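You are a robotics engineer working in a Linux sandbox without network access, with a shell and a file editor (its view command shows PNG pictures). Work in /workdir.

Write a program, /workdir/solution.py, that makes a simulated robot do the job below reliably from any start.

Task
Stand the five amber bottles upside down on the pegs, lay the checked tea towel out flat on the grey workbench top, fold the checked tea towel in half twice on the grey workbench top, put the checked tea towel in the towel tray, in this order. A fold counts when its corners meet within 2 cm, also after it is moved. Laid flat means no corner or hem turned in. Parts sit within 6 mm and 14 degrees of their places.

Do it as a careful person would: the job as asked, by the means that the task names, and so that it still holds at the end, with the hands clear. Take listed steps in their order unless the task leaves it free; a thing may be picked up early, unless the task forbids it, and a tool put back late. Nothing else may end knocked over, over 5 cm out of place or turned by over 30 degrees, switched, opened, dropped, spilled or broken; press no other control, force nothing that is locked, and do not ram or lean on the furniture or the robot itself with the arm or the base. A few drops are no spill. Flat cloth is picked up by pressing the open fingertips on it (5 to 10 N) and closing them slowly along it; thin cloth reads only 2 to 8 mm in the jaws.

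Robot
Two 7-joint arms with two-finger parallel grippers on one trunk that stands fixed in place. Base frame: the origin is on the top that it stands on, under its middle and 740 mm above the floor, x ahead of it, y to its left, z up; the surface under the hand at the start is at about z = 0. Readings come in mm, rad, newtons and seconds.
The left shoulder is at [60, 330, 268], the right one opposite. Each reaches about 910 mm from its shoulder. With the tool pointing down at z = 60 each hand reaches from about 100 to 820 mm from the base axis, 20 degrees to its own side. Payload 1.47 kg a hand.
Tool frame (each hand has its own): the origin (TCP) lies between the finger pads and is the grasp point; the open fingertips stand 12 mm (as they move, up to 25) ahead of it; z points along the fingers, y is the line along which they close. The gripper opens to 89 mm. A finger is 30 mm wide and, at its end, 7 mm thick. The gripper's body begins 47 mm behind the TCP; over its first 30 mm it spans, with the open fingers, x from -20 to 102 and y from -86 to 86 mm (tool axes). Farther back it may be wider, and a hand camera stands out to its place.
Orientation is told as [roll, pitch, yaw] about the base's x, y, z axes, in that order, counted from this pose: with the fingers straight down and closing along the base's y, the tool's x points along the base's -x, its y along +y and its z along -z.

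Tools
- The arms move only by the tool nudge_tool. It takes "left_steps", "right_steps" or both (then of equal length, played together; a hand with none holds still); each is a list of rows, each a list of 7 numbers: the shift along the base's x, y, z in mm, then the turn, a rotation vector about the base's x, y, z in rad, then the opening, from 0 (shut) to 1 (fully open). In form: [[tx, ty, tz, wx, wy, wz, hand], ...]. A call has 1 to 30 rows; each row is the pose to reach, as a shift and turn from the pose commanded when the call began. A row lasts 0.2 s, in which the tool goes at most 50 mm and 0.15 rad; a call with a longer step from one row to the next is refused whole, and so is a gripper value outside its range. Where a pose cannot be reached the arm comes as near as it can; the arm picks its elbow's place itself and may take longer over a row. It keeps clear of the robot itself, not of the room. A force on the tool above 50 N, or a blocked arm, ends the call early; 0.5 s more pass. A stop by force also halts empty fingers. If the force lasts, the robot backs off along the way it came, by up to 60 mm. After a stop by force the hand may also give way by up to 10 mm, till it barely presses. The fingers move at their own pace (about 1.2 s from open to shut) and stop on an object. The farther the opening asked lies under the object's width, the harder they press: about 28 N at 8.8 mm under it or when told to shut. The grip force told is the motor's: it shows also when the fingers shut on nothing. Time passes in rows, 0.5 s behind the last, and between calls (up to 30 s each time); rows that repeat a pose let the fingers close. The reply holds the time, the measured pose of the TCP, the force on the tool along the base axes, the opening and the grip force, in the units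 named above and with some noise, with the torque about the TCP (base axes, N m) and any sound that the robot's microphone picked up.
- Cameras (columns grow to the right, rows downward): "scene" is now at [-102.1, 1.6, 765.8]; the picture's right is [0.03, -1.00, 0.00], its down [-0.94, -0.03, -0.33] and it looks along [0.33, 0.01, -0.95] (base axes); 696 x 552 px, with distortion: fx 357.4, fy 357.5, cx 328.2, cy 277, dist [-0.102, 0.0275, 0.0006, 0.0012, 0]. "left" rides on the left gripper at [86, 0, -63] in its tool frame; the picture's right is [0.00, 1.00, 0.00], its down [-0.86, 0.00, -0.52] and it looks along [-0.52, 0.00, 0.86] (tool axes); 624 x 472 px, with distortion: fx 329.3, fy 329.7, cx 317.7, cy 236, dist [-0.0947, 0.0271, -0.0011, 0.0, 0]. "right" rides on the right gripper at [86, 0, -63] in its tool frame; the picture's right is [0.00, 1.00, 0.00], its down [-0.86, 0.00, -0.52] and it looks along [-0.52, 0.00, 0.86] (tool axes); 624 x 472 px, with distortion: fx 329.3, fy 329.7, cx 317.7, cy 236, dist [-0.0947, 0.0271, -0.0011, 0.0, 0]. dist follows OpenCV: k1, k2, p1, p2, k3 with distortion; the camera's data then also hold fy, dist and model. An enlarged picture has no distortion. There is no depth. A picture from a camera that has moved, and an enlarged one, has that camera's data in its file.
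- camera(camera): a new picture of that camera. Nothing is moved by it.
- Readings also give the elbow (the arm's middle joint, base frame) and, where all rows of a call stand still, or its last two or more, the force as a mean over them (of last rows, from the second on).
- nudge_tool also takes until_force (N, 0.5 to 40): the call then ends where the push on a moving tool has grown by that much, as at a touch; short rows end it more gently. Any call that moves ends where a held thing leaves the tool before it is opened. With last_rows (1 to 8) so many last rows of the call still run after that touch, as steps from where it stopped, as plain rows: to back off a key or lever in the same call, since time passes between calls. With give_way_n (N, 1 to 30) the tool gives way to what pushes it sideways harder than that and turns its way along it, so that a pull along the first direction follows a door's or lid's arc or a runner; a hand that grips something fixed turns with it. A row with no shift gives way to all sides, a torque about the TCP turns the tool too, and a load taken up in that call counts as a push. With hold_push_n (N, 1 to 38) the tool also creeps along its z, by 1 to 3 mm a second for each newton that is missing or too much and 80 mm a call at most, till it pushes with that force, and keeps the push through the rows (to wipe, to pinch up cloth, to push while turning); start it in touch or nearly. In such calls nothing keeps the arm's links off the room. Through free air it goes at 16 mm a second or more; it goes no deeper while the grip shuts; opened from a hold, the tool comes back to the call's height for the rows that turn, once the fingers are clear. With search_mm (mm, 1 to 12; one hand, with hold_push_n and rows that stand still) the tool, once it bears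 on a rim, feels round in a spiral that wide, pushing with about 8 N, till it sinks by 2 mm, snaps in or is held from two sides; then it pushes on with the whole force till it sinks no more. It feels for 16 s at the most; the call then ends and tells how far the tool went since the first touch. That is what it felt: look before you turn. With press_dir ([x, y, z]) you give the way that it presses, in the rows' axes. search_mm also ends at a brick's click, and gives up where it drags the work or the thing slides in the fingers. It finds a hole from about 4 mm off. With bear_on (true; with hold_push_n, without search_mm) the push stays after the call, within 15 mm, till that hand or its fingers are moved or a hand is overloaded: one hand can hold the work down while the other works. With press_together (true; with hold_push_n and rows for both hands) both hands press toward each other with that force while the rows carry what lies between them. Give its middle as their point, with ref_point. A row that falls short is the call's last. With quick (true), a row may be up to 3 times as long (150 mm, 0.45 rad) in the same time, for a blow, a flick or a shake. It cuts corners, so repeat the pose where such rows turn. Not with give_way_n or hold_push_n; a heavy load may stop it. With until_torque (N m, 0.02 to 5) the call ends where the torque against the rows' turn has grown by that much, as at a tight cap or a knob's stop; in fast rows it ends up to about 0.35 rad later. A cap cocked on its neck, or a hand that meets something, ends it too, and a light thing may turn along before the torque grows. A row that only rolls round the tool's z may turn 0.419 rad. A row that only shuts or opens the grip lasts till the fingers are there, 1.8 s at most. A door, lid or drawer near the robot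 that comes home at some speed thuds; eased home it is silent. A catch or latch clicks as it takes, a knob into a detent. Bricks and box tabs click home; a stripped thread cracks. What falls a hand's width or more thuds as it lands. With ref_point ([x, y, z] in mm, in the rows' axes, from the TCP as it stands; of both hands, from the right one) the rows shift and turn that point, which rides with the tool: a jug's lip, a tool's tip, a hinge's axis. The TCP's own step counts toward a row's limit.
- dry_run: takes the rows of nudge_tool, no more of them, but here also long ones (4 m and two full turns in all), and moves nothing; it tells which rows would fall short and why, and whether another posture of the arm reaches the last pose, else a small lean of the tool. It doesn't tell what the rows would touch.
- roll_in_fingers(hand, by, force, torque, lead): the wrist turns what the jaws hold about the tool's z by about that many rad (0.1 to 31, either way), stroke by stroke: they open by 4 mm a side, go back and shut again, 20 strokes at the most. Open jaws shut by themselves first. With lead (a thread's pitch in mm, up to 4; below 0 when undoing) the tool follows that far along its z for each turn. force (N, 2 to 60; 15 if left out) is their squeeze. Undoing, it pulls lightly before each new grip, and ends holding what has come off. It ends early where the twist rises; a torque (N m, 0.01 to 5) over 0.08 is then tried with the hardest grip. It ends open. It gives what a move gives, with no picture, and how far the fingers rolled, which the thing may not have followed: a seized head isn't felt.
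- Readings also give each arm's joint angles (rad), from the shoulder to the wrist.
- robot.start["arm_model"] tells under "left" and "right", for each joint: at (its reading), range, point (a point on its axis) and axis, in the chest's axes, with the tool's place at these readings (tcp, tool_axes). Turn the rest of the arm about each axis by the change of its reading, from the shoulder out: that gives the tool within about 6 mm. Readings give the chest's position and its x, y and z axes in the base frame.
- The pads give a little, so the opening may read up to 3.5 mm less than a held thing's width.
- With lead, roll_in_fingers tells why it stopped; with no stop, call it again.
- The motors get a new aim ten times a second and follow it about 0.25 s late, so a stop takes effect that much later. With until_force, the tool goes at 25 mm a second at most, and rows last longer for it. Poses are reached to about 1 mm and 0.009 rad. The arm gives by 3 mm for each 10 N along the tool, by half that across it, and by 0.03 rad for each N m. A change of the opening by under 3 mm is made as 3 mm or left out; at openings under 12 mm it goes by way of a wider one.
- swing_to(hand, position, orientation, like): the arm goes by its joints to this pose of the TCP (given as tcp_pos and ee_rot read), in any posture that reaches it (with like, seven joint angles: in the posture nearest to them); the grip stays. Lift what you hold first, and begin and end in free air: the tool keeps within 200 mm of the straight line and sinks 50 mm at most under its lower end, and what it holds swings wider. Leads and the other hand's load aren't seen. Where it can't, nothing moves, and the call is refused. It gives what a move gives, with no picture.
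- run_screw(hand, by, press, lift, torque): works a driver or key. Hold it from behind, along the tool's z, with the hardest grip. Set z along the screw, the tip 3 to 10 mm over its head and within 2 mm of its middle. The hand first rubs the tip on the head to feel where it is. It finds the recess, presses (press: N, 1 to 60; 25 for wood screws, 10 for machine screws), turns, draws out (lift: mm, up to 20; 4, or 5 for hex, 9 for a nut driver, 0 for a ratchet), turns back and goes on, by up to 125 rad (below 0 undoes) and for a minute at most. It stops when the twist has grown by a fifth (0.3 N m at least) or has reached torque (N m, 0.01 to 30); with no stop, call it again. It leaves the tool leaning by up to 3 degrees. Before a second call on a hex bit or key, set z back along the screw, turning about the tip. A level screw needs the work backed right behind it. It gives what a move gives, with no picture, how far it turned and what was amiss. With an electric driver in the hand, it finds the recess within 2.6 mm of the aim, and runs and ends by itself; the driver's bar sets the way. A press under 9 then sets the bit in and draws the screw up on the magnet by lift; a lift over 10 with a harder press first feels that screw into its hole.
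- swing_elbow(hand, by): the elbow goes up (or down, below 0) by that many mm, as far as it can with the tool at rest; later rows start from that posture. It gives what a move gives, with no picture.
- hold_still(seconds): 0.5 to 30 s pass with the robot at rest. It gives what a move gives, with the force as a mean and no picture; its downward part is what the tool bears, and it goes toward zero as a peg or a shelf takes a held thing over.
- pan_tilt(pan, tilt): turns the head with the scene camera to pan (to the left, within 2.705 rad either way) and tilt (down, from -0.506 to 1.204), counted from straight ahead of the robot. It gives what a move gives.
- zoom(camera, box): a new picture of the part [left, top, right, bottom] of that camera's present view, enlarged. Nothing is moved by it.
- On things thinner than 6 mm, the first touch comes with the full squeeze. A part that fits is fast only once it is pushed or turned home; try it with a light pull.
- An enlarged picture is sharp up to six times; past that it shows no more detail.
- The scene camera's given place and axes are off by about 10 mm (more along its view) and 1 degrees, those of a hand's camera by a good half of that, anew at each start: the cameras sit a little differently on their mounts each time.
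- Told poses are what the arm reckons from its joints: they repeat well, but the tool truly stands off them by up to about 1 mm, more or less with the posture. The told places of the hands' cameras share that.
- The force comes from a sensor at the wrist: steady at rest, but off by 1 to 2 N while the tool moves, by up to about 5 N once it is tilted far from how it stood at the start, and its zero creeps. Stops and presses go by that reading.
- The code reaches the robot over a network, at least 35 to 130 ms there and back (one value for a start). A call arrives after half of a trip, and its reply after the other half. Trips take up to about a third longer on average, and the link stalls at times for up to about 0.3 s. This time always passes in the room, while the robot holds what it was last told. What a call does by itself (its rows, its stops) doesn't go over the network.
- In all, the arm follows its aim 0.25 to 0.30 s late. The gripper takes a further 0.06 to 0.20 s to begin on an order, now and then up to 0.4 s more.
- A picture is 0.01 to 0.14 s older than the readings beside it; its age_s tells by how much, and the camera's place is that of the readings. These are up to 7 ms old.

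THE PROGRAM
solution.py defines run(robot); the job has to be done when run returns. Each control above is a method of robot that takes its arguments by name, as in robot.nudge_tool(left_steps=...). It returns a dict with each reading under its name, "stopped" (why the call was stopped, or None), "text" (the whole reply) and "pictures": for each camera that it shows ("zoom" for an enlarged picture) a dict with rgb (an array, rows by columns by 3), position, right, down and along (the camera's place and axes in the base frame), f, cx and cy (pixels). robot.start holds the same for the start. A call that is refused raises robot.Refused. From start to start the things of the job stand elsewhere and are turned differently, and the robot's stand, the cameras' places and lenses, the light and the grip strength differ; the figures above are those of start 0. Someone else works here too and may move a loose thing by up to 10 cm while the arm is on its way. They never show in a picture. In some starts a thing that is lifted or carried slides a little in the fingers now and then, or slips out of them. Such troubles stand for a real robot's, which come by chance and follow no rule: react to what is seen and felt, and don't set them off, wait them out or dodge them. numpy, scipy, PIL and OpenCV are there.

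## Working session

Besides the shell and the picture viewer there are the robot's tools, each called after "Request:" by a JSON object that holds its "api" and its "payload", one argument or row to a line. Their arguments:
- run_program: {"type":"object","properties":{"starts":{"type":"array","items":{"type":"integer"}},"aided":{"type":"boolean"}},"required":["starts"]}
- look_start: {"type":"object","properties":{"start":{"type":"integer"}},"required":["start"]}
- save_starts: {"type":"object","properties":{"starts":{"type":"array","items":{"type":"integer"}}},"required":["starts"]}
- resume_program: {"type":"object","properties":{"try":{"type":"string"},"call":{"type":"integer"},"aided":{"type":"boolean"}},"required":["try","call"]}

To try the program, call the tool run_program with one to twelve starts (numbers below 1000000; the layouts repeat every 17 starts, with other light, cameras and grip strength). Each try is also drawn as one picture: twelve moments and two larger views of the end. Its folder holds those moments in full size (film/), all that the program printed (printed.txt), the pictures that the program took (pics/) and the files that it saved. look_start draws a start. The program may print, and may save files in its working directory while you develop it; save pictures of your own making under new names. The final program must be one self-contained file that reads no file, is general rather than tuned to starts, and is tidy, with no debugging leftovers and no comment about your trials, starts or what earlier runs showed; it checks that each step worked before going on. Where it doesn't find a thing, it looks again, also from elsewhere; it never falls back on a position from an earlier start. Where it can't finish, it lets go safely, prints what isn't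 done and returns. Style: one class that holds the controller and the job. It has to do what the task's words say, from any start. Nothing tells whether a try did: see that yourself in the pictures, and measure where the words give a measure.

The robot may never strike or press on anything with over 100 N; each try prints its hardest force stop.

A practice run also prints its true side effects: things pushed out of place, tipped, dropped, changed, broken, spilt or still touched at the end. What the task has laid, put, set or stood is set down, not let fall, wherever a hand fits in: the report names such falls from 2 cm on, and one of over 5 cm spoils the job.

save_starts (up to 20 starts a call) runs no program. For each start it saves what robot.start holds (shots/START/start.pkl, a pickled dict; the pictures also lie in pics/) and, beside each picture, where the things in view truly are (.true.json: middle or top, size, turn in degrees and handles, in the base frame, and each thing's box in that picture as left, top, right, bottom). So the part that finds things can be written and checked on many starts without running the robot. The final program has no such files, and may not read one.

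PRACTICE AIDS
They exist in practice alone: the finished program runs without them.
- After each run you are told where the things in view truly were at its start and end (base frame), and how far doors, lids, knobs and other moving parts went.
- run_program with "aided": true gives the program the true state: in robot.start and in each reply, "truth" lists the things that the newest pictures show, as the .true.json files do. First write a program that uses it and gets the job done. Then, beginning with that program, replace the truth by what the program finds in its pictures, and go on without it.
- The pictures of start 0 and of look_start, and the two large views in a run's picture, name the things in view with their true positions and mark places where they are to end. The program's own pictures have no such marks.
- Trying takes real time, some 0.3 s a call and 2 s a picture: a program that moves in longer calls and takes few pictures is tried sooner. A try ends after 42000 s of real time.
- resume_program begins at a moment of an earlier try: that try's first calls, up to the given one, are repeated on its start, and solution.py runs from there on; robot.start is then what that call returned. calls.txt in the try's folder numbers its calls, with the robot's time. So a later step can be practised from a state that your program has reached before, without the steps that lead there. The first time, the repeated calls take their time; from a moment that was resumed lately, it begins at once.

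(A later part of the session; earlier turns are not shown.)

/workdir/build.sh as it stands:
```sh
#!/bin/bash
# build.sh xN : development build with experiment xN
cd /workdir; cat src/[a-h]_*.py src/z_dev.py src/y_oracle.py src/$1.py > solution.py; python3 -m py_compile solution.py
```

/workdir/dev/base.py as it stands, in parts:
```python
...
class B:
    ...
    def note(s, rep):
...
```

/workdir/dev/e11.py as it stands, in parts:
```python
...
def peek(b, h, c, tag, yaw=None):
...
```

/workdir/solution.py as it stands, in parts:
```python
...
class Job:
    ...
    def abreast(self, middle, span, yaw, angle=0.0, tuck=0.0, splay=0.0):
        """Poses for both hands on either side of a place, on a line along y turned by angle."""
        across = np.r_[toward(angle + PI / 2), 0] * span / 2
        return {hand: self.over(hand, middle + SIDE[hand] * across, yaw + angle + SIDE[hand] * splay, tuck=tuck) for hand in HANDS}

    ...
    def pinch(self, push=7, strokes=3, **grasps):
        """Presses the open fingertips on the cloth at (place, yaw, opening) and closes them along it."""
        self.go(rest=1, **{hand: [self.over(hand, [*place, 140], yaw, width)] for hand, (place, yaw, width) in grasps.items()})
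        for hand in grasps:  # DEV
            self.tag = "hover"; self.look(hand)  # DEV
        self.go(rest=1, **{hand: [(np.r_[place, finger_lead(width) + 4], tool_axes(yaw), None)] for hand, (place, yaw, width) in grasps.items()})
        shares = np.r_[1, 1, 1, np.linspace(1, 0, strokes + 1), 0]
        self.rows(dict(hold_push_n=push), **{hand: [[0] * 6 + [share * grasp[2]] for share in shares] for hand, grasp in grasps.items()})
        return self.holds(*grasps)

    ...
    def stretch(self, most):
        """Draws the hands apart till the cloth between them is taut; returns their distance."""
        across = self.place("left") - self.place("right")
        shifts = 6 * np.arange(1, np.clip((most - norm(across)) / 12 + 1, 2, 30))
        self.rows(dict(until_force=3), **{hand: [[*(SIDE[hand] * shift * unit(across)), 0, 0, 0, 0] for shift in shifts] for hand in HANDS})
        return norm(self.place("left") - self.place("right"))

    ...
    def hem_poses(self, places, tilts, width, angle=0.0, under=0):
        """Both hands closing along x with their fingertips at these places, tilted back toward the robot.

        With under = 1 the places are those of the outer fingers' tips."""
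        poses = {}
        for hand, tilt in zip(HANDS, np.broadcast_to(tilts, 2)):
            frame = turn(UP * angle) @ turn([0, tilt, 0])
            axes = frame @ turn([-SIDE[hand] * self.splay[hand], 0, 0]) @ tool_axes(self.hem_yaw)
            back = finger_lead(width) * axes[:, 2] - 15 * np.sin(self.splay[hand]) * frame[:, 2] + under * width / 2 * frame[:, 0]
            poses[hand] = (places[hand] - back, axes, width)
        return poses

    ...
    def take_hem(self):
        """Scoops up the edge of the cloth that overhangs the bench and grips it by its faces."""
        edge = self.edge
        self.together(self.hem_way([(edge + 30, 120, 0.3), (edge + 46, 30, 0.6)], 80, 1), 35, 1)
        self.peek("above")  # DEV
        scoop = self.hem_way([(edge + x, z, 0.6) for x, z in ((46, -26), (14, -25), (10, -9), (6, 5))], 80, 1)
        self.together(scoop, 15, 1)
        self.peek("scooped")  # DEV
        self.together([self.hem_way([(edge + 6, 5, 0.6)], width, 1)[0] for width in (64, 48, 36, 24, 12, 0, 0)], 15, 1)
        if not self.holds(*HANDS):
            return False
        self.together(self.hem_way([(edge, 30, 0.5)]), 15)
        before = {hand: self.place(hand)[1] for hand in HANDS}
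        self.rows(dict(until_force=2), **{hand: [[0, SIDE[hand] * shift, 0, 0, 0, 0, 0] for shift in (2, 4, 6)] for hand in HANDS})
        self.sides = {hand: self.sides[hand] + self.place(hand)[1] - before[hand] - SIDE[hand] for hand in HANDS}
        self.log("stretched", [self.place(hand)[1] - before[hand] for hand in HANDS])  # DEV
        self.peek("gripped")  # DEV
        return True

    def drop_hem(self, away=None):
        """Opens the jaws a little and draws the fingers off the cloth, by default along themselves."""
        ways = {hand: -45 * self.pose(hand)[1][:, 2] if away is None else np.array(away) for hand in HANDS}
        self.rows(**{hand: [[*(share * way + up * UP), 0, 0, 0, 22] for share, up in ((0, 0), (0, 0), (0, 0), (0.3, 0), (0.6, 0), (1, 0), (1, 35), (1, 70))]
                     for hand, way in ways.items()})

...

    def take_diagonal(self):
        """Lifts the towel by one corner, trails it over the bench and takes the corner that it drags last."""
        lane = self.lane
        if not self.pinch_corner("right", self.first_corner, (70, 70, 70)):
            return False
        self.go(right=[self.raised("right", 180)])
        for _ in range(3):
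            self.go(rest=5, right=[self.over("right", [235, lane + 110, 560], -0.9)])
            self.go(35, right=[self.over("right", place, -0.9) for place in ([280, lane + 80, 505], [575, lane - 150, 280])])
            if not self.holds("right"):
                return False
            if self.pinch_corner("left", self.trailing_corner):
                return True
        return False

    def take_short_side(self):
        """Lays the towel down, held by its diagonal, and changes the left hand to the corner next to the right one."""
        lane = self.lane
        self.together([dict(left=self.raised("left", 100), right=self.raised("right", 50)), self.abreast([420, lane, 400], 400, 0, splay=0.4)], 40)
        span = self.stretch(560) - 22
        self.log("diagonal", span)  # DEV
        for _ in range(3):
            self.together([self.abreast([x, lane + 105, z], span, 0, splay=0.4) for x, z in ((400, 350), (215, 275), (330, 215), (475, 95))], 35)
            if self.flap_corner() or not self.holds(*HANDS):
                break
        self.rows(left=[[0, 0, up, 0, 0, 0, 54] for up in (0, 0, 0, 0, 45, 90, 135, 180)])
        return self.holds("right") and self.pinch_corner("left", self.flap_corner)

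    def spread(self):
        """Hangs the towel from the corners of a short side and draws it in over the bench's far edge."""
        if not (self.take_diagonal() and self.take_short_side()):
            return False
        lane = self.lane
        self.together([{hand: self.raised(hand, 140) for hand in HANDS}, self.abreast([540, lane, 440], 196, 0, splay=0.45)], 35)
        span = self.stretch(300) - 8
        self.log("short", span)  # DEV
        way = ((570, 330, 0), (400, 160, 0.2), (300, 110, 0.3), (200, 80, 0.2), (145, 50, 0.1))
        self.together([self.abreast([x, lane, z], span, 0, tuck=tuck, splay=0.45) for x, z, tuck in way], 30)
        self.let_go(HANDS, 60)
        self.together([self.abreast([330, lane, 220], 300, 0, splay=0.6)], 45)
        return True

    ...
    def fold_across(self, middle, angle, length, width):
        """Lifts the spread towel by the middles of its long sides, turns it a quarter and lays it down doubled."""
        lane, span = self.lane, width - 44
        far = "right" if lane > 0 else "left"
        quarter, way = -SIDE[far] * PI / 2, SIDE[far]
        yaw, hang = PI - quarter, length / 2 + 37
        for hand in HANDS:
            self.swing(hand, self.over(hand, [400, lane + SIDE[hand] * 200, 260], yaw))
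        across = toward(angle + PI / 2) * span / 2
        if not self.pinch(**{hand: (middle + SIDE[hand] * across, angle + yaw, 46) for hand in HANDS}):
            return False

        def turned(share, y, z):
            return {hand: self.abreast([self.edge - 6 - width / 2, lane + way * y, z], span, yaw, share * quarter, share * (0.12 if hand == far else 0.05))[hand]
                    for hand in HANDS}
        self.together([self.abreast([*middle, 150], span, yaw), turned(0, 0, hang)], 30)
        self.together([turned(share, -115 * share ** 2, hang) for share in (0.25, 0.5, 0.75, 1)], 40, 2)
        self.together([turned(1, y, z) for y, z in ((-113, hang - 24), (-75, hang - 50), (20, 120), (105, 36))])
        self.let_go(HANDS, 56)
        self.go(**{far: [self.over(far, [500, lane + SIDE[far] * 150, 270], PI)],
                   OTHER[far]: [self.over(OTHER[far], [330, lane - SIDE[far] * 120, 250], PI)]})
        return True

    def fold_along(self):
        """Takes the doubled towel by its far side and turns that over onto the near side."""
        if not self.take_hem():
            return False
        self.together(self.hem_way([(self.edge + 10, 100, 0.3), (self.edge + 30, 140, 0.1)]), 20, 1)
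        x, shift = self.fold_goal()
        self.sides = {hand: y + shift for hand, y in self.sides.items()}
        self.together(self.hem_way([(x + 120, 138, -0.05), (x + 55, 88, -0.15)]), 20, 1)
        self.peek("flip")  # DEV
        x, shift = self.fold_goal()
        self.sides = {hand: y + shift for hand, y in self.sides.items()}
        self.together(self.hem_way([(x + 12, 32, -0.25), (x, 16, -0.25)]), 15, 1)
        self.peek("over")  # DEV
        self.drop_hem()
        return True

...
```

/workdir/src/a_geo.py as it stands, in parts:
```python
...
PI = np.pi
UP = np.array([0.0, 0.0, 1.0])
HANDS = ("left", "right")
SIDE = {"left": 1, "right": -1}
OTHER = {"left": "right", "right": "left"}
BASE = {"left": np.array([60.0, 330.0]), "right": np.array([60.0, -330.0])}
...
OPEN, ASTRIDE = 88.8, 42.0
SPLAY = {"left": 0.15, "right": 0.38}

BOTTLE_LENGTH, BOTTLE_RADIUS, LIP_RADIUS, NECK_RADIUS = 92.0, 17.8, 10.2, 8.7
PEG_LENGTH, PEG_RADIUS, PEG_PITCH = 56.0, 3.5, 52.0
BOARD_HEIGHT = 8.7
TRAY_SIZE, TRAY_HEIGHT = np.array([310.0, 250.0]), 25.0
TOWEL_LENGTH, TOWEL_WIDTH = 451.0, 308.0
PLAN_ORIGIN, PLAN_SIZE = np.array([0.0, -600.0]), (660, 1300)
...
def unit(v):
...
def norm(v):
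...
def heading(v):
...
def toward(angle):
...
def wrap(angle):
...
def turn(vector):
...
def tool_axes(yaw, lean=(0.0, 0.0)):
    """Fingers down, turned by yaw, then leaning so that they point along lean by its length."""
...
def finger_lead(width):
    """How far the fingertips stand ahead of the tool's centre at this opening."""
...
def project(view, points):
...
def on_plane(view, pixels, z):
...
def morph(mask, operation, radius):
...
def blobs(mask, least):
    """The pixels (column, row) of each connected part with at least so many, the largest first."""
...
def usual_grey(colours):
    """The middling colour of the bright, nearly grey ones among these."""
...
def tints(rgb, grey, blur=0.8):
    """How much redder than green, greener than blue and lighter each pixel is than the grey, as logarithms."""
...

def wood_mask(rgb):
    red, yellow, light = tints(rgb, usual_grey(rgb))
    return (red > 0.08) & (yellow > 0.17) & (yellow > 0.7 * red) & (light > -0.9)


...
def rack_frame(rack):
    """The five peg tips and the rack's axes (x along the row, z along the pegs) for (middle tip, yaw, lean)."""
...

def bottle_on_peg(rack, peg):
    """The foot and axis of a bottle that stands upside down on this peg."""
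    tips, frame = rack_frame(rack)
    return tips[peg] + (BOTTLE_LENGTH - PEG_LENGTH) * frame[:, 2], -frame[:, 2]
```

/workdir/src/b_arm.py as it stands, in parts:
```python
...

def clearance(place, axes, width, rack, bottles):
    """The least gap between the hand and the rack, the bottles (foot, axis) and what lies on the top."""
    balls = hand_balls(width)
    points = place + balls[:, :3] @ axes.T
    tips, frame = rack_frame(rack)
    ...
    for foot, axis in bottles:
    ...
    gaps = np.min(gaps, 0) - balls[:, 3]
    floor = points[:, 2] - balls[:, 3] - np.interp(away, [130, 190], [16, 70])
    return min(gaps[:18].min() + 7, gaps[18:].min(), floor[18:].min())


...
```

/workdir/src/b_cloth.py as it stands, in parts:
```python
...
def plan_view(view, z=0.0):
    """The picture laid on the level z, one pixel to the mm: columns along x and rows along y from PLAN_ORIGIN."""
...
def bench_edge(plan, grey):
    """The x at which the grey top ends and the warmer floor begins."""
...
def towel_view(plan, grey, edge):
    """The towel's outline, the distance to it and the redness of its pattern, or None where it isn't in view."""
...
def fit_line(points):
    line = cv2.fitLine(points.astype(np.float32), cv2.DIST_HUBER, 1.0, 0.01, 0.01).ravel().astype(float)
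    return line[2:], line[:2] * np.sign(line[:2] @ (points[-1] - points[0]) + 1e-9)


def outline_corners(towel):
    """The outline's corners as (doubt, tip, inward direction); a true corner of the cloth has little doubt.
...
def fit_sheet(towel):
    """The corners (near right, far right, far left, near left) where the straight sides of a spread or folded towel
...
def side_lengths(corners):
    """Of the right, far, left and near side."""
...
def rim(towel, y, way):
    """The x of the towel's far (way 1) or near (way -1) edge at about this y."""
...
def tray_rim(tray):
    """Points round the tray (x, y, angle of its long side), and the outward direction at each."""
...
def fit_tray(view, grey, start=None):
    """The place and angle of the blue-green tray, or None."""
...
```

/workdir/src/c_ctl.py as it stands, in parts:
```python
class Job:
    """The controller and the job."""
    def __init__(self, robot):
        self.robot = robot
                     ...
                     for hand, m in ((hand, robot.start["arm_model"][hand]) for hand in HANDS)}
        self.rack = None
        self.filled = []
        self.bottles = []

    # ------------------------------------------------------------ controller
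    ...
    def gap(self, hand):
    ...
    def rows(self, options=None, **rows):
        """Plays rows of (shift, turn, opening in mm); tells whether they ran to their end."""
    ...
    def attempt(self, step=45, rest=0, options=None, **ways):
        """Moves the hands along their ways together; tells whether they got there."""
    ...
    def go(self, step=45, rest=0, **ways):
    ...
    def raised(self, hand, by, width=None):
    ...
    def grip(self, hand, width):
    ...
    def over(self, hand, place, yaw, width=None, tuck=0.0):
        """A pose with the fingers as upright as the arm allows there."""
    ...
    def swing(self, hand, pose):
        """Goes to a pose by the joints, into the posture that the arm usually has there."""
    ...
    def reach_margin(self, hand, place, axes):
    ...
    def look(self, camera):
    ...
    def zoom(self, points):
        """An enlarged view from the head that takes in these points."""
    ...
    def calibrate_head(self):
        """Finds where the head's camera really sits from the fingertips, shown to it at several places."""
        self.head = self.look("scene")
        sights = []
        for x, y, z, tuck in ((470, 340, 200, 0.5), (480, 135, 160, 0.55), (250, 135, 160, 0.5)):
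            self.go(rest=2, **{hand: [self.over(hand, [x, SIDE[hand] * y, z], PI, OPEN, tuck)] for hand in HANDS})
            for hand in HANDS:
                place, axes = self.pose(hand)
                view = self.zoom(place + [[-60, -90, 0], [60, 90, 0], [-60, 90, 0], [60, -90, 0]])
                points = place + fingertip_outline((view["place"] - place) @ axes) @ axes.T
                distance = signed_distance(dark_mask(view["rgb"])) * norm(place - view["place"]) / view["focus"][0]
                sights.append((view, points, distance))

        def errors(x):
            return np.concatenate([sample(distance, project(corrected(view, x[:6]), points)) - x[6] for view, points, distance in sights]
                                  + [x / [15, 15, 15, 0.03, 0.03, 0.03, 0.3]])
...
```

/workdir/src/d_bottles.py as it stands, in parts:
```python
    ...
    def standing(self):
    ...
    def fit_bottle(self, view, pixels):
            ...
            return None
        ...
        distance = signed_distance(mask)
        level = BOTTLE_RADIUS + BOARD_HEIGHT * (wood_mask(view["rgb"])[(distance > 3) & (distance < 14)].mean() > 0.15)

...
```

```bash
cd /workdir && cp src/f_cloth.py dev/f_cloth_020.py && cat > src/e_bench.py <<'E'

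    # ------------------------------------------------------------ the bench and the tray

    def park(self, hands=HANDS):
        """Takes the hands out of the head's view of the lane."""
        for hand in sorted(hands, key=lambda hand: -SIDE[hand] * (self.place(hand)[1] - self.lane)):
            pose = self.over(hand, [470, self.lane + SIDE[hand] * 290, 320], PI - SIDE[hand] * 1.2)
            if self.place(hand)[2] < 195:
                self.attempt(**{hand: [self.raised(hand, 205 - self.place(hand)[2])]})
            if norm(self.place(hand) - pose[0]) > 10:
                self.swing(hand, pose)

    def find_tray(self):
        """Updates the tray's place and angle; tells whether it was seen."""
        rough = fit_tray(self.look("scene"), self.grey) if self.tray is None else self.tray
        if rough is None:
            return False
        view = self.zoom([[*(rough[:2] + 260 * np.array([x, y])), 0] for x in (-1, 1) for y in (-1, 1)])
        tray = fit_tray(view, self.grey, rough)
        self.log("tray", None if tray is None else tray * [1, 1, 57.3])  # DEV
        if tray is not None:
            self.tray = tray
        return tray is not None

    def move_tray(self, goal):
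        """Slides the tray by its far wall to this place and angle."""
        def at_wall(tray, z, width=None):
            return np.r_[tray[:2] + (TRAY_SIZE[0] / 2 - 2) * toward(tray[2]), z], tool_axes(tray[2] + SIDE[hand] * PI / 2), width

        hand = "left"
        for _ in range(3):
            self.swing(hand, self.over(hand, at_wall(self.tray, 220)[0], SIDE[hand] * PI / 2))
            self.go(rest=1, **{hand: [at_wall(self.tray, 62, 32)]})
            if self.attempt(6, options=dict(until_force=6), **{hand: [at_wall(self.tray, 36)]}):
                self.grip(hand, 0)
                if self.holds(hand):
                    self.attempt(6, 1, dict(until_force=15), **{hand: [at_wall(goal, 36)]})
                self.grip(hand, 26)
            self.park()
            if self.find_tray() and norm((self.tray - goal) * [1, 1, 150]) < 12:
                return

    def survey_bench(self):
        """Finds the far edge, the tray and a free lane for the towel; the tray makes way where the lane is too narrow."""
        for shift in (0, 120, -240):
            self.lane += shift
            self.park()
            self.head = self.look("scene")
            self.grey = usual_grey(plan_view(self.head)[300:1100, 280:500])
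            if self.find_tray():
                break
        else:
            raise RuntimeError("the tray was not found")
        self.tray_home = self.tray
        view = self.zoom([[x, self.tray[1] + y, 0] for x in (60, 600) for y in (-650, -100)])
        self.edge = bench_edge(plan_view(view), self.grey)
        things = [pixels + PLAN_ORIGIN for pixels in blobs(morph(wood_mask(plan_view(view, BOARD_HEIGHT), self.grey), cv2.MORPH_OPEN, 2), 1500)]
        things = np.vstack(things + [rack_block(self.rack)[:, :2]])
        right = things[(things[:, 0] < self.edge - 4) & (things[:, 1] < self.tray[1]), 1].max(initial=BASE["right"][1] + BASE_RADIUS)
        left = right + TOWEL_WIDTH + 44
        if tray_rim(self.tray)[0][:, 1].min() < left - 8:
            self.move_tray(np.array([self.tray[0], max(self.tray[1], left + TRAY_SIZE[1] / 2), 0.0]))
        self.bounds = right, tray_rim(self.tray)[0][:, 1].min()
        self.lane = (right + min(self.bounds[1], BASE["left"][1] - BASE_RADIUS)) / 2
        self.log("bench", self.edge, self.bounds, self.lane)  # DEV

    # ------------------------------------------------------------ finding the towel

    def see_towel(self, middle=None, reach=235, z=1.0):
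        """The towel as the head sees it round this y, by default in the lane; None where it isn't there."""
        middle = self.lane if middle is None else middle
        view = self.zoom([[x, middle + y, 0] for x in (40, 590) for y in (-reach, reach)])
        plan = plan_view(view, z)
        white = [rack_block(self.rack)] + [np.c_[base + BASE_RADIUS * toward(np.arange(0, 6.3, 0.3)).T, np.full(21, 8)] for base in BASE.values()]
        for points in white:
            shade = on_plane(view, project(view, points), z)[:, :2] - PLAN_ORIGIN
            cv2.fillConvexPoly(plan, cv2.convexHull(shade.astype(np.int32)), (0, 0, 0))
        towel = towel_view(plan, self.grey, self.edge)
        self.note(towel)  # DEV
        return towel

    def find_towel(self, middle=None, z=1.0):
        """Looks for the towel with the hands out of the way: where it should be, then over the whole bench."""
        self.park()
        middle = self.lane if middle is None else middle
        towel = self.see_towel(middle, z=z)
        if towel and np.abs(towel["outline"][:, 1] - middle).max() < 228:
            return towel
        for shift in (0, 250, -250):
            for hand in HANDS[:2 * bool(shift)]:
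                self.swing(hand, self.over(hand, [430, SIDE[hand] * 330 + shift, 380], PI))
            towel = self.see_towel(50, 650, z)
            if towel:
                return self.see_towel(towel["outline"][:, 1].mean(), 300, z) or towel
        raise RuntimeError("the towel was not found")

    def room_to_pinch(self, place, yaw, width):
        """The least gap between a pinching hand and the rack, the bottles, the tray's walls and the bench's edge."""
        tips = place + np.array([side * (width / 2 + 4) * toward(yaw + PI / 2) + along * toward(yaw) for side in (1, -1) for along in (-12, 12)])
        walls = np.abs((np.abs((tips - self.tray[:2]) @ np.c_[toward(self.tray[2]), toward(self.tray[2] + PI / 2)]) - TRAY_SIZE / 2).max(1) + 2)
        return min(clearance(np.r_[place, finger_lead(width)], tool_axes(yaw), width, self.rack, self.standing(), False),
                   walls.min() - 6, self.edge - place[0] - 10)

    def pinch_choices(self, hand, tip, inward, depth, width, swivels):
        """Ways (cost, place, yaw, opening) to pinch so deep inside a tip, closing along inward turned by a swivel."""
        place = tip + depth * toward(inward)
        choices = []
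        for swivel in swivels:
            for yaw in (inward + swivel + PI / 2, inward + swivel - PI / 2):
                axes = tool_axes(yaw)
                room = min(self.room_to_pinch(place, yaw, width), self.reach_margin(hand, np.r_[place, 25], axes) + 12)
                if room > 4:
                    choices.append((abs(swivel - swivels[0]) + 0.3 * abs(wrap(yaw - SIDE[hand] * 1.1)), place, yaw, width))
        return choices

    def loose_corner(self, hand, tried):
        """A pinch at the likeliest corner of the lying towel, else in its middle."""
        towel = self.find_towel()
        middle = np.array(np.unravel_index(towel["distance"].argmin(), towel["distance"].shape))[::-1] + PLAN_ORIGIN
        return [(doubt + cost + norm(tip - BASE[hand]) / 200, *grasp) for doubt, tip, inward in outline_corners(towel) + [(6, middle, 0.0)]
                for cost, *grasp in self.pinch_choices(hand, tip, inward, 38, 70, (0, 0.5, -0.5, 0.9, -0.9))]

    def trailing_corner(self, hand, tried):
        """A pinch at the end of the towel that the other hand has dragged last."""
        towel, holder = self.see_towel(), self.place(OTHER[hand])[:2]
        lying = towel["outline"][towel["outline"][:, 0] < self.edge - 50] if towel else []
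        if len(lying) < 30 or norm(lying - holder).max() < 185:
            return []
        tip = lying[norm(lying - holder).argmax()]
        inward = unit(towel["outline"][norm(towel["outline"] - tip) < 50].mean(0) - tip) + unit(holder - tip)
        return self.pinch_choices(hand, tip, heading(inward), *((38, 70) if tried else (26, 54)), (0, 0.4, -0.4))

    def flap_corner(self, hand, tried):
        """A pinch at the corner that shares a short side with the one in the other hand."""
        towel, holder = self.see_towel(), self.place(OTHER[hand])[:2]
        return [(doubt + cost + norm(tip - holder) / 60, *grasp) for doubt, tip, inward in (outline_corners(towel) if towel else [])
                if doubt < 3 and tip[0] < holder[0] - 70 and 135 < norm(tip - holder) < 290
                for cost, *grasp in self.pinch_choices(hand, tip, inward, 42, 54, (PI / 2, PI / 4, 3 * PI / 4))]
E
cat > src/f_cloth.py <<'E'

    # ------------------------------------------------------------ handling cloth

    def abreast(self, middle, span, yaws, angle=0.0, tucks=0.0):
        """Poses for both hands on either side of a place, on a line along y turned by angle."""
        across = np.r_[toward(angle + PI / 2), 0] * span / 2
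        return {hand: self.over(hand, middle + SIDE[hand] * across, yaw + angle, tuck=tuck)
                for hand, yaw, tuck in zip(HANDS, yaws, np.broadcast_to(tucks, 2))}

    def together(self, poses, step=25, rest=0):
        self.go(step, rest, **{hand: [pose[hand] for pose in poses] for hand in HANDS})

    def holds(self, *hands):
        return all(1.0 < self.gap(hand) < 20 and self.width[hand] == 0 for hand in hands)

    def pinch(self, **grasps):
        """Presses the open fingertips on the cloth at (place, yaw, opening) and closes them along it."""
        self.go(rest=1, **{hand: [self.over(hand, [*place, 160], yaw, width), (np.r_[place, finger_lead(width) + 22], tool_axes(yaw), None)]
                           for hand, (place, yaw, width) in grasps.items()})
        self.attempt(9, options=dict(until_force=5), **{hand: [(np.r_[place, finger_lead(width) + 4], None, None)]
                                                        for hand, (place, yaw, width) in grasps.items()})
        shares = [1, 1, 1, 1, 2 / 3, 1 / 3, 0, 0]
        self.rows(dict(hold_push_n=7), **{hand: [[0] * 6 + [share * grasp[2]] for share in shares] for hand, grasp in grasps.items()})
        return self.holds(*grasps)

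    def pinch_corner(self, hand, find):
        """Makes the best pinch that find offers and lifts it a little; looks and tries again where it slips."""
        tried = []
        for _ in range(3):
            choices = find(hand, tried)
            if not choices:
                return False
            _, place, yaw, width = min(choices, key=lambda choice: choice[0] + sum(norm(choice[1] - old) < 15 for old in tried))
            self.log("pinch", hand, place, yaw, width)  # DEV
            tried.append(place)
            self.swing(hand, self.over(hand, [*place, 220], yaw))
            if self.pinch(**{hand: (place, yaw, width)}) and self.attempt(25, **{hand: [self.raised(hand, 50)]}) and self.holds(hand):
                return True
            self.let_go([hand], 60)
            self.park([hand])
        return False

    def let_go(self, hands, width):
        self.rows(**{hand: [[0, 0, up, 0, 0, 0, width] for up in (0, 0, 10, 35, 75)] for hand in hands})

    def put_down(self):
        """Draws whatever the hands still hold of the towel onto the lane and lets go of it there."""
        hands = [hand for hand in HANDS if self.holds(hand)]
        for hand in HANDS:
            if hand not in hands:
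                self.let_go([hand], 50)
                self.park([hand])
        if hands:
            middle = np.mean([self.place(hand) for hand in hands], 0)
            way = [[*middle[:2], max(middle[2], 220)], [430, self.lane, 260], [300, self.lane, 70]]
            self.attempt(30, **{hand: [(self.place(hand) + place - middle, None, None) for place in way] for hand in hands})
            self.let_go(hands, 50)

    def stretch(self, most):
        """Draws the hands apart till the cloth between them is taut; returns their distance."""
        across = self.place("left") - self.place("right")
        shifts = 6 * np.arange(1, np.clip((most - norm(across)) / 12 + 1, 2, 30))
        self.rows(dict(until_force=3), **{hand: [[*(SIDE[hand] * shift * unit(across)), 0, 0, 0, 0] for shift in shifts] for hand in HANDS})
        if not self.holds(*HANDS):
            raise RuntimeError("the towel slipped out")
        return norm(self.place("left") - self.place("right"))

    def hem_poses(self, places, tilts, width, angle=0.0, under=0):
        """Both hands closing along x with their fingertips at these places, tilted back toward the robot.

        With under = 1 the places are those of the outer fingers' tips."""
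        poses = {}
        for hand, tilt in zip(HANDS, np.broadcast_to(tilts, 2)):
            yaw, splay = self.stance[hand]
            frame = turn(UP * angle) @ turn([0, tilt, 0])
            axes = frame @ turn([-SIDE[hand] * splay, 0, 0]) @ tool_axes(yaw)
            back = finger_lead(width) * axes[:, 2] - 15 * np.sin(splay) * frame[:, 2] + under * width / 2 * frame[:, 0]
            poses[hand] = (places[hand] - back, axes, width)
        return poses

    def hem_way(self, way, width=0, under=0):
        """Poses along a way of (x or both hands' x, z, tilt), each hand at its own y."""
        return [self.hem_poses({hand: np.array([own, self.sides[hand], z]) for hand, own in zip(HANDS, np.broadcast_to(x, 2))}, tilt, width, 0.0, under)
                for x, z, tilt in way]

    def slide(self, places, shifts):
        """Presses the fingertips lightly on the cloth at these places and moves it by the shifts."""
        for hand in HANDS:
            self.swing(hand, self.hem_poses({hand: np.r_[places[hand] + [0, SIDE[hand] * 70], 200] for hand in HANDS}, 0, 16)[hand])
        self.together([self.hem_poses({hand: np.r_[places[hand], z] for hand in HANDS}, 0, 16) for z in (90, 9)], 35, 1)
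        count = int(max(norm(shift) for shift in shifts.values()) / 8) + 2
        shares = np.r_[np.zeros(7), np.linspace(0, 1, min(count, 21))[1:], 1]
        self.rows(dict(hold_push_n=2, press_dir=[0, 0, -1]),
                  **{hand: [[*(share * shifts[hand]), 0, 0, 0, 0, 16] for share in shares] for hand in HANDS})
        self.together([{hand: self.raised(hand, 90) for hand in HANDS}], 30)

    def push_out(self, towel, middle, span, overhang, aside=0.0):
        """Slides the towel till its far edge overhangs the bench, for hands so far apart about this y, and by aside."""
        sides = {hand: middle + SIDE[hand] * span / 2 for hand in HANDS}
        hems = {hand: rim(towel, y, 1) for hand, y in sides.items()}
        inside = np.clip(list(sides.values()), self.bounds[0] + 20, self.bounds[1] - 24)
        self.slide({hand: np.array([min(hems[hand], self.edge) - 55, y]) for hand, y in zip(HANDS, inside)},
                   {hand: np.array([self.edge + overhang - hems[hand], aside]) for hand in HANDS})
        self.sides = {hand: y + aside for hand, y in sides.items()}

    def take_hem(self):
        """Scoops up the edge of the cloth that overhangs the bench and grips it by its faces."""
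        edge = self.edge
        self.together(self.hem_way([(edge + 22, 120, 0.3), (edge + 38, 30, 0.6)], 80, 1), 35, 1)
        self.peek("above")  # DEV
        self.together(self.hem_way([(edge + x, z, 0.6) for x, z in ((38, -26), (8, -25), (4, -9), (0, 5))], 80, 1), 15, 1)
        self.together([self.hem_way([(edge, 5, 0.6)], width, 1)[0] for width in (64, 48, 36, 24, 12, 0, 0)], 15, 1)
        if not self.holds(*HANDS):
            self.drop_hem([20, 0, 30])
            raise RuntimeError("the towel's edge was missed")
        self.together(self.hem_way([(edge - 6, 30, 0.5)]), 15)
        before = {hand: self.place(hand)[1] for hand in HANDS}
        self.rows(dict(until_force=2), **{hand: [[0, SIDE[hand] * shift, 0, 0, 0, 0, 0] for shift in (2, 4, 6)] for hand in HANDS})
        self.sides = {hand: self.sides[hand] + self.place(hand)[1] - before[hand] - SIDE[hand] for hand in HANDS}
        self.peek("gripped")  # DEV

    def shift_sides(self, shift):
        self.sides = {hand: y + shift for hand, y in self.sides.items()}

    def drop_hem(self, away=None):
        """Opens the jaws a little and draws the fingers off the cloth, by default along themselves."""
        ways = {hand: -45 * self.pose(hand)[1][:, 2] if away is None else np.array(away) for hand in HANDS}
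        steps = ((0, 0), (0, 0), (0, 0), (0.3, 0), (0.6, 0), (1, 0), (1, 35), (1, 70))
        self.rows(**{hand: [[*(share * way + up * UP), 0, 0, 0, 22] for share, up in steps] for hand, way in ways.items()})

    # ------------------------------------------------------------ spreading the towel

    def take_trailing(self, hand):
        """The other hand trails the towel over the lane, and this one takes the corner that is dragged last."""
        holder, side = OTHER[hand], SIDE[hand]
        self.park([hand])
        for lower in (0, 0, 130, 240):
            way = [self.over(holder, [x, self.lane + side * y, z], -0.9 * side)
                   for x, y, z in ((235, 110, 560 - lower), (280, 80, 505 - lower), (575, -150, 280 - 0.8 * lower))]
            self.go(rest=5, **{holder: [self.raised(holder, max(0, 220 - self.place(holder)[2])), way[0]]})
            self.go(35, **{holder: way[1:]})
            if self.pinch_corner(hand, self.trailing_corner):
                return
        raise RuntimeError("no trailing corner was caught")

    def take_diagonal(self, towel):
        """Takes trailing corners, hand after hand, till the hands hold two opposite ones; returns their distance."""
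        hand = "right" if towel["outline"][:, 1].mean() < self.lane + 200 else "left"
        if not self.pinch_corner(hand, self.loose_corner):
            raise RuntimeError("the towel could not be picked up")
        for _ in range(5):
            self.take_trailing(OTHER[hand])
            span = np.clip(norm(self.place("left") - self.place("right")), 230, 380)
            self.together([{hand: self.raised(hand, 50) for hand in HANDS}, self.abreast([420, self.lane, 400], span, (0.4, -0.4))], 40)
            span = self.stretch(560)
            self.log("diagonal", span)  # DEV
            if span > 0.8 * TOWEL_LENGTH:
                return span
            self.let_go([hand], 54)
            hand = OTHER[hand]
        raise RuntimeError("no two opposite corners were caught")

    def take_short_side(self, span):
        """Lays the towel down, held by its diagonal, and changes the left hand to the corner next to the right one."""
        way = ((400, 350), (215, 275), (330, 215), (475, 95))
        for _ in range(3):
            self.together([self.abreast([x, self.lane + 105, z], span - 22, (0.4, -0.4)) for x, z in way], 35)
            if self.flap_corner("left", []):
                break
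        self.let_go(["left"], 54)
        self.go(left=[self.raised("left", 100)])
        if not (self.pinch_corner("left", self.flap_corner) and self.holds("right")):
            raise RuntimeError("the corner beside the held one was not caught")

    def spread(self, towel):
        """Hangs the towel from the corners of a short side and draws it in over the bench's far edge."""
        self.take_short_side(self.take_diagonal(towel))
        yaws = (0.45, -0.45)
        self.together([{hand: self.raised(hand, 110) for hand in HANDS}, self.abreast([540, self.lane, 440], 196, yaws)], 35)
        span = self.stretch(300) - 8
        self.log("short", span)  # DEV
        end = min(self.lane, 185 - span / 2)
        way = ((570, self.lane, 330, 0), (400, self.lane, 170, 0.2), (300, self.lane, 125, 0.3), (200, end, 85, 0.2), (150, end, 50, 0.1))
        self.together([self.abreast(place, span, yaws, tucks=tuck) for *place, tuck in way], 30)
        self.let_go(HANDS, 60)
        self.together([self.abreast([330, self.lane, 230], 300, (0.6, -0.6))], 45)

    def spread_again(self, towel):
        """Takes the towel by the faces of its far hem and draws it in once more, which leaves no corner creased."""
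        corners = fit_sheet(towel)[0]
        middle, self.stance = corners[1:3, 1].mean(), WIDE
        self.push_out(towel, middle, max(246, corners[2, 1] - corners[1, 1] - 52), 16, self.lane - middle)
        self.take_hem()
        self.together(self.hem_way([(480, 200, 0.1), (470, 400, -0.25), (545, 445, -0.45), (590, 420, -0.5)]), 35, 4)
        self.peek("hang")  # DEV
        end = self.edge - TOWEL_LENGTH + 8
        self.together(self.hem_way([(590, 330, -0.4), (400, 160, 0.1), (300, 105, 0.3), (200, 62, 0.55), (end, 32, 0.7)]), 30, 1)
        self.peek("drawn")  # DEV
        self.drop_hem([-8, 0, 40])
        self.together([self.abreast([330, self.lane, 230], 300, (PI / 2, -PI / 2))], 45)

    # ------------------------------------------------------------ folding and stowing it

    def fold_way(self):
        """Along y, from the free ends to the crease of the first fold; it suits the arms' reach."""
        return -1 if self.lane > 0 else 1

    def fold_across(self, towel):
        """Lifts the spread towel by the middles of its long sides, turns it a quarter and lays it down doubled."""
        corners = fit_sheet(towel)[0]
        sides = np.array([corners[2:].mean(0), corners[:2].mean(0)])
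        angle, span = heading(sides[0] - sides[1]) - PI / 2, norm(sides[0] - sides[1]) - 44
        middle = sides.mean(0) + 7 * toward(angle)
        way, yaws, hang = self.fold_way(), (PI / 2, -PI / 2), TOWEL_LENGTH / 2 + 37
        for hand, yaw in zip(HANDS, yaws):
            self.swing(hand, self.over(hand, [400, self.lane + SIDE[hand] * 170, 260], yaw))
        if not self.pinch(**{hand: (pose[0][:2], angle + yaw, 46) for yaw, (hand, pose) in zip(yaws, self.abreast([*middle, 0], span, yaws, angle).items())}):
            self.let_go(HANDS, 50)
            raise RuntimeError("the towel's sides were missed")

        def turned(share, y, z):
            return self.abreast([self.edge - 14 - TOWEL_WIDTH / 2, self.lane + way * y, z], span, yaws, -way * share * PI / 2,
                                share * np.array([0.05, 0.12])[::-way])
        self.together([self.abreast([*middle, 150], span, yaws, angle), turned(0, 0, hang)], 30)
        self.together([turned(share, -125 * share ** 2, hang) for share in (0.25, 0.5, 0.75, 1)], 40, 2)
        self.peek("turned")  # DEV
        self.together([turned(1, y, z) for y, z in ((-123, hang - 24), (-85, hang - 50), (10, 120), (95, 36))])
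        self.let_go(HANDS, 56)
        far, near = HANDS[::way]
        self.go(**{far: [self.raised(far, 60), self.over(far, [500, self.lane + way * 170, 270], way * PI / 2)],
                   near: [self.raised(near, 60), self.over(near, [330, self.lane - way * 140, 250], -way * PI / 2)]})

    def push_folded(self, towel, overhang):
        """Pushes the folded towel out for both hands; returns its corners as they lie then."""
        corners, self.stance = fit_sheet(towel)[0], NARROW
        self.push_out(towel, corners[1:3, 1].mean() + 3 * self.fold_way(), 162, overhang)
        return corners

    def fold_along(self, towel):
        """Takes the doubled towel by its far side and turns that over onto the near side."""
        corners = self.push_folded(towel, 16)
        free = (1 - self.fold_way()) // 2
        hand = HANDS[1 - free]
        inset = corners[1 + free, 1] - self.sides[hand]
        self.take_hem()

        def aim():
            """Lines the hands up with the near side as it lies now; returns the x at which they end."""
            lower = self.see_towel()
            if lower is None:
                raise RuntimeError("the towel is out of sight")
            near = np.array([rim(lower, self.sides[hand], -1) for hand in HANDS])
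            rise = lower["outline"][np.abs(lower["outline"][:, 0] - near[1 - free] - 25) < 10, 1]
            self.log("aim", near, (rise.max() if free else rise.min()) - inset - self.sides[hand])  # DEV
            self.shift_sides(np.clip((rise.max() if free else rise.min()) - inset - self.sides[hand], -25, 25))
            return near + 17
        self.together(self.hem_way([(self.edge + 2, 100, 0.3), (self.edge + 22, 140, 0.1)]), 20, 1)
        x = aim()
        self.together(self.hem_way([(x + 120, 138, -0.05), (x + 55, 88, -0.15), (x + 12, 32, -0.25), (x, 16, -0.25)]), 18, 1)
        self.peek("over")  # DEV
        self.drop_hem()

    def stow(self, towel):
        """Takes the folded towel by its spine and lays it down in the tray."""
        self.find_tray()
        middle = self.push_folded(towel, 21)[:, 1].mean()
        self.take_hem()
        self.together(self.hem_way([(self.edge - 28, 90, 0.4), (self.edge - 73, 185, 0.2)]), 25)

        def over_tray(along, z):
            centre, angle = self.tray[:2], self.tray[2]
            places = {hand: np.r_[centre + along * toward(angle) + (self.sides[hand] - middle) * toward(angle + PI / 2), z] for hand in HANDS}
            return self.hem_poses(places, (np.interp(places["left"][0], [210, 300, 380], [0.65, 0.4, 0.3]), 0.15), 0, angle)
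        self.together([over_tray(-75, 185)], 30, 3)
        self.peek("hang3")  # DEV
        self.together([over_tray(*step) for step in ((-75, 140), (-40, 108), (60, 35), (90, 20))], 18, 1)
        self.peek("down")  # DEV
        self.drop_hem()
        self.go(right=[self.over("right", [430, self.tray[1] - 220, 250], -PI / 2)], left=[self.over("left", [420, self.tray[1] + 180, 250], -PI / 2)])
E
cat > src/g_job.py <<'E'

    # ------------------------------------------------------------ the job

    def towel_state(self, towel, highest):
        """How far the towel has come, judged by its outline, but no further than highest."""
        corners, missing = fit_sheet(towel)
        right, far, left, near = side_lengths(corners)
        long, short = np.array([right, left]), np.array([far, near])
        square = abs(heading(corners[1] + corners[2] - corners[0] - corners[3]))
        halved = np.all(np.abs(short - TOWEL_LENGTH / 2) < 14)
        quartered = halved and np.all(np.abs(long - TOWEL_WIDTH / 2) < 14)
        in_tray = np.all(np.abs((corners - self.tray[:2]) @ np.c_[toward(self.tray[2]), toward(self.tray[2] + PI / 2)]) < TRAY_SIZE / 2 + 3)
        in_lane = square < 0.3 and self.bounds[0] - 70 < corners[:, 1].min() and corners[:, 1].max() < self.bounds[1] + 70
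        self.log("state", highest, corners.round().astype(int).tolist(), side_lengths(corners).round(1), missing.round(1))  # DEV
        tests = {STOWED: quartered and in_tray,
                 QUARTERED: quartered and in_lane,
                 HALVED: halved and in_lane and np.all(np.abs(long - TOWEL_WIDTH) < 16),
                 FLAT: in_lane and long.min() > 0.95 * TOWEL_LENGTH and short.min() > 0.955 * TOWEL_WIDTH and missing.max() < 10,
                 ROUGH: in_lane and long.min() > 0.7 * TOWEL_LENGTH and far > 0.88 * TOWEL_WIDTH and missing[1:3].max() < 25,
                 CRUMPLED: True}
        return max(state for state, passed in tests.items() if passed and state <= highest)

    def handle_towel(self):
        """Looks at the towel and takes the next step from the state that it is in, till it lies folded in the tray."""
        steps = (self.spread, self.spread_again, self.fold_across, self.fold_along, self.stow)
        towel, state = self.find_towel(), CRUMPLED
        for _ in range(self.patience):
            try:
                steps[state](towel)
            except (RuntimeError, self.robot.Refused) as trouble:
                print("trying again, as", trouble)
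                self.log("TROUBLE", str(trouble)[:150])  # DEV
                self.put_down()
            towel = self.find_towel(self.tray[1], 7.0) if state == QUARTERED else self.find_towel()
            state = self.towel_state(towel, state + 1)
            self.log("STATE", state)  # DEV
            if state == STOWED:
                return
        raise RuntimeError("the towel is not folded and in the tray")

    def tidy_up(self):
        """Puts the tray back where it stood, and takes the hands clear."""
        self.park()
        if self.tray_home is not None and self.find_tray() and norm((self.tray - self.tray_home) * [1, 1, 150]) > 25:
            self.move_tray(self.tray_home)
E
python3 - <<'E'
p='/workdir/src/a_geo.py'; s=open(p).read()
s=s.replace('''SPLAY = {"left": 0.15, "right": 0.38}
''','''BASE_RADIUS = 65.0
WIDE = {"left": (PI / 2, 0.0), "right": (-PI / 2, 0.0)}
NARROW = {"left": (-PI / 2, 0.15), "right": (-PI / 2, 0.38)}
CRUMPLED, ROUGH, FLAT, HALVED, QUARTERED, STOWED = range(6)
''')
s=s.replace('''def wood_mask(rgb):
    red, yellow, light = tints(rgb, usual_grey(rgb))''','''def wood_mask(rgb, grey):
    red, yellow, light = tints(rgb, grey)''')
s=s.replace('''def bottle_on_peg(''','''def rack_block(rack):
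    """The corners of the block that bears the pegs."""
    corners = [(x, y, z) for x in (-136, 136) for y in (-36, 36) for z in (-PEG_LENGTH - 30, -PEG_LENGTH)]
    return rack[:3] + corners @ rack_frame(rack)[1].T


def bottle_on_peg(''')
open(p,'w').write(s)
p='/workdir/src/b_arm.py'; s=open(p).read()
s=s.replace('''def clearance(place, axes, width, rack, bottles):''','''def clearance(place, axes, width, rack, bottles, cluttered=True):''')
s=s.replace("np.interp(away, [130, 190], [16, 70])","np.interp(away, [130, 190], [16, 70]) * cluttered")
s=s.replace("the bottles (foot, axis) and what lies on the top.","the bottles (foot, axis) and the top with what may lie on it.")
open(p,'w').write(s)
p='/workdir/src/d_bottles.py'; s=open(p).read()
s=s.replace('''        level = BOTTLE_RADIUS + BOARD_HEIGHT * (wood_mask(view["rgb"])[''','''        level = BOTTLE_RADIUS + BOARD_HEIGHT * (wood_mask(view["rgb"], usual_grey(view["rgb"]))[''')
open(p,'w').write(s)
p='/workdir/src/b_cloth.py'; s=open(p).read()
s=s.replace("cv2.DIST_HUBER, 1.0,","cv2.DIST_WELSCH, 3.0,")
open(p,'w').write(s)
p='/workdir/src/c_ctl.py'; s=open(p).read()
s=s.replace('''        self.rack = None
        self.filled = []
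        self.bottles = []
''','''        self.head = self.grey = self.edge = None
        self.rack, self.filled, self.bottles = None, [], []
        self.tray = self.tray_home = None
        self.lane, self.bounds = 0.0, None
        self.stance, self.sides = WIDE, None
        self.patience = 9
''')
s=s.replace("((470, 340, 200, 0.5), (480, 135, 160, 0.55), (250, 135, 160, 0.5)):","((470, 340, 200, 0.5), (250, 135, 160, 0.5), (480, 135, 160, 0.55), (590, 135, 50, 0.2)):")
s=s.replace('''        self.head = self.look("scene")
        sights = []''','''        for hand in HANDS:
            self.swing(hand, self.over(hand, [470, SIDE[hand] * 340, 300], PI))
        self.head = self.look("scene")
        sights = []''')
s=s.replace('''                sights.append((view, points, distance))

''','''                sights.append((view, points, distance))
        self.go(**{hand: [self.raised(hand, 170)] for hand in HANDS})

''')
open(p,'w').write(s)
E
cat > src/y_oracle.py <<'E'


# ======== truth logging for development
YC = [15, -65, 74, 60, 92, 55, 60, 63, -47, 55, 28, -31, 55, 70, -37, 112, 52]
def thing(job, name, key='centre'):
    for t in getattr(job, 'truth', []):
        if name in t['name'] and key in t: return t
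def _note(self, towel):
    t = thing(self, 'checked')
    if t: c = np.array(t['own_corners']); self.log('T', c.astype(int).tolist(), t.get('lies_open'), 'spread %.1f' % norm(c[:, None] - c[None]).max())
def _peek(self, tag):
    if not self.robot.start.get('truth'): return
    self.tag = tag; self.look('scene')
    t = thing(self, 'checked')
    if t: self.log('P', tag, np.array(t['own_corners']).astype(int).tolist(), *[v for h in HANDS for v in ((self.place(h) + 25 * self.pose(h)[1][:, 2]).round().astype(int).tolist(), self.gap(h))])
Job.note, Job.peek = _note, _peek
E
cat > src/x4.py <<'E'
def experiment(job):
    """cloth only, rack from the truth"""
    job.calibrate_head()
    t = thing(job, 'rack') or [t for t in job.robot.start['truth'] if 'rack' in t['name']][0]
    job.rack = np.array([*t['centre'][:2], 94, np.radians(t['yaw']), 0, 0]); job.filled = list(range(5))
    job.survey_bench()
    try: job.handle_towel()
    finally: job.tidy_up()
E
./build.sh x4; cat dev/lay.py | head -20; grep -n "clearance" solution.py | wc -l
```

```text
import json, glob, numpy as np
def things(k):
    T=[]
    for f in sorted(glob.glob(f'/workdir/shots/{k%17}/pics/*.true.json')): T+=json.load(open(f))['things']
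    return T
4
```

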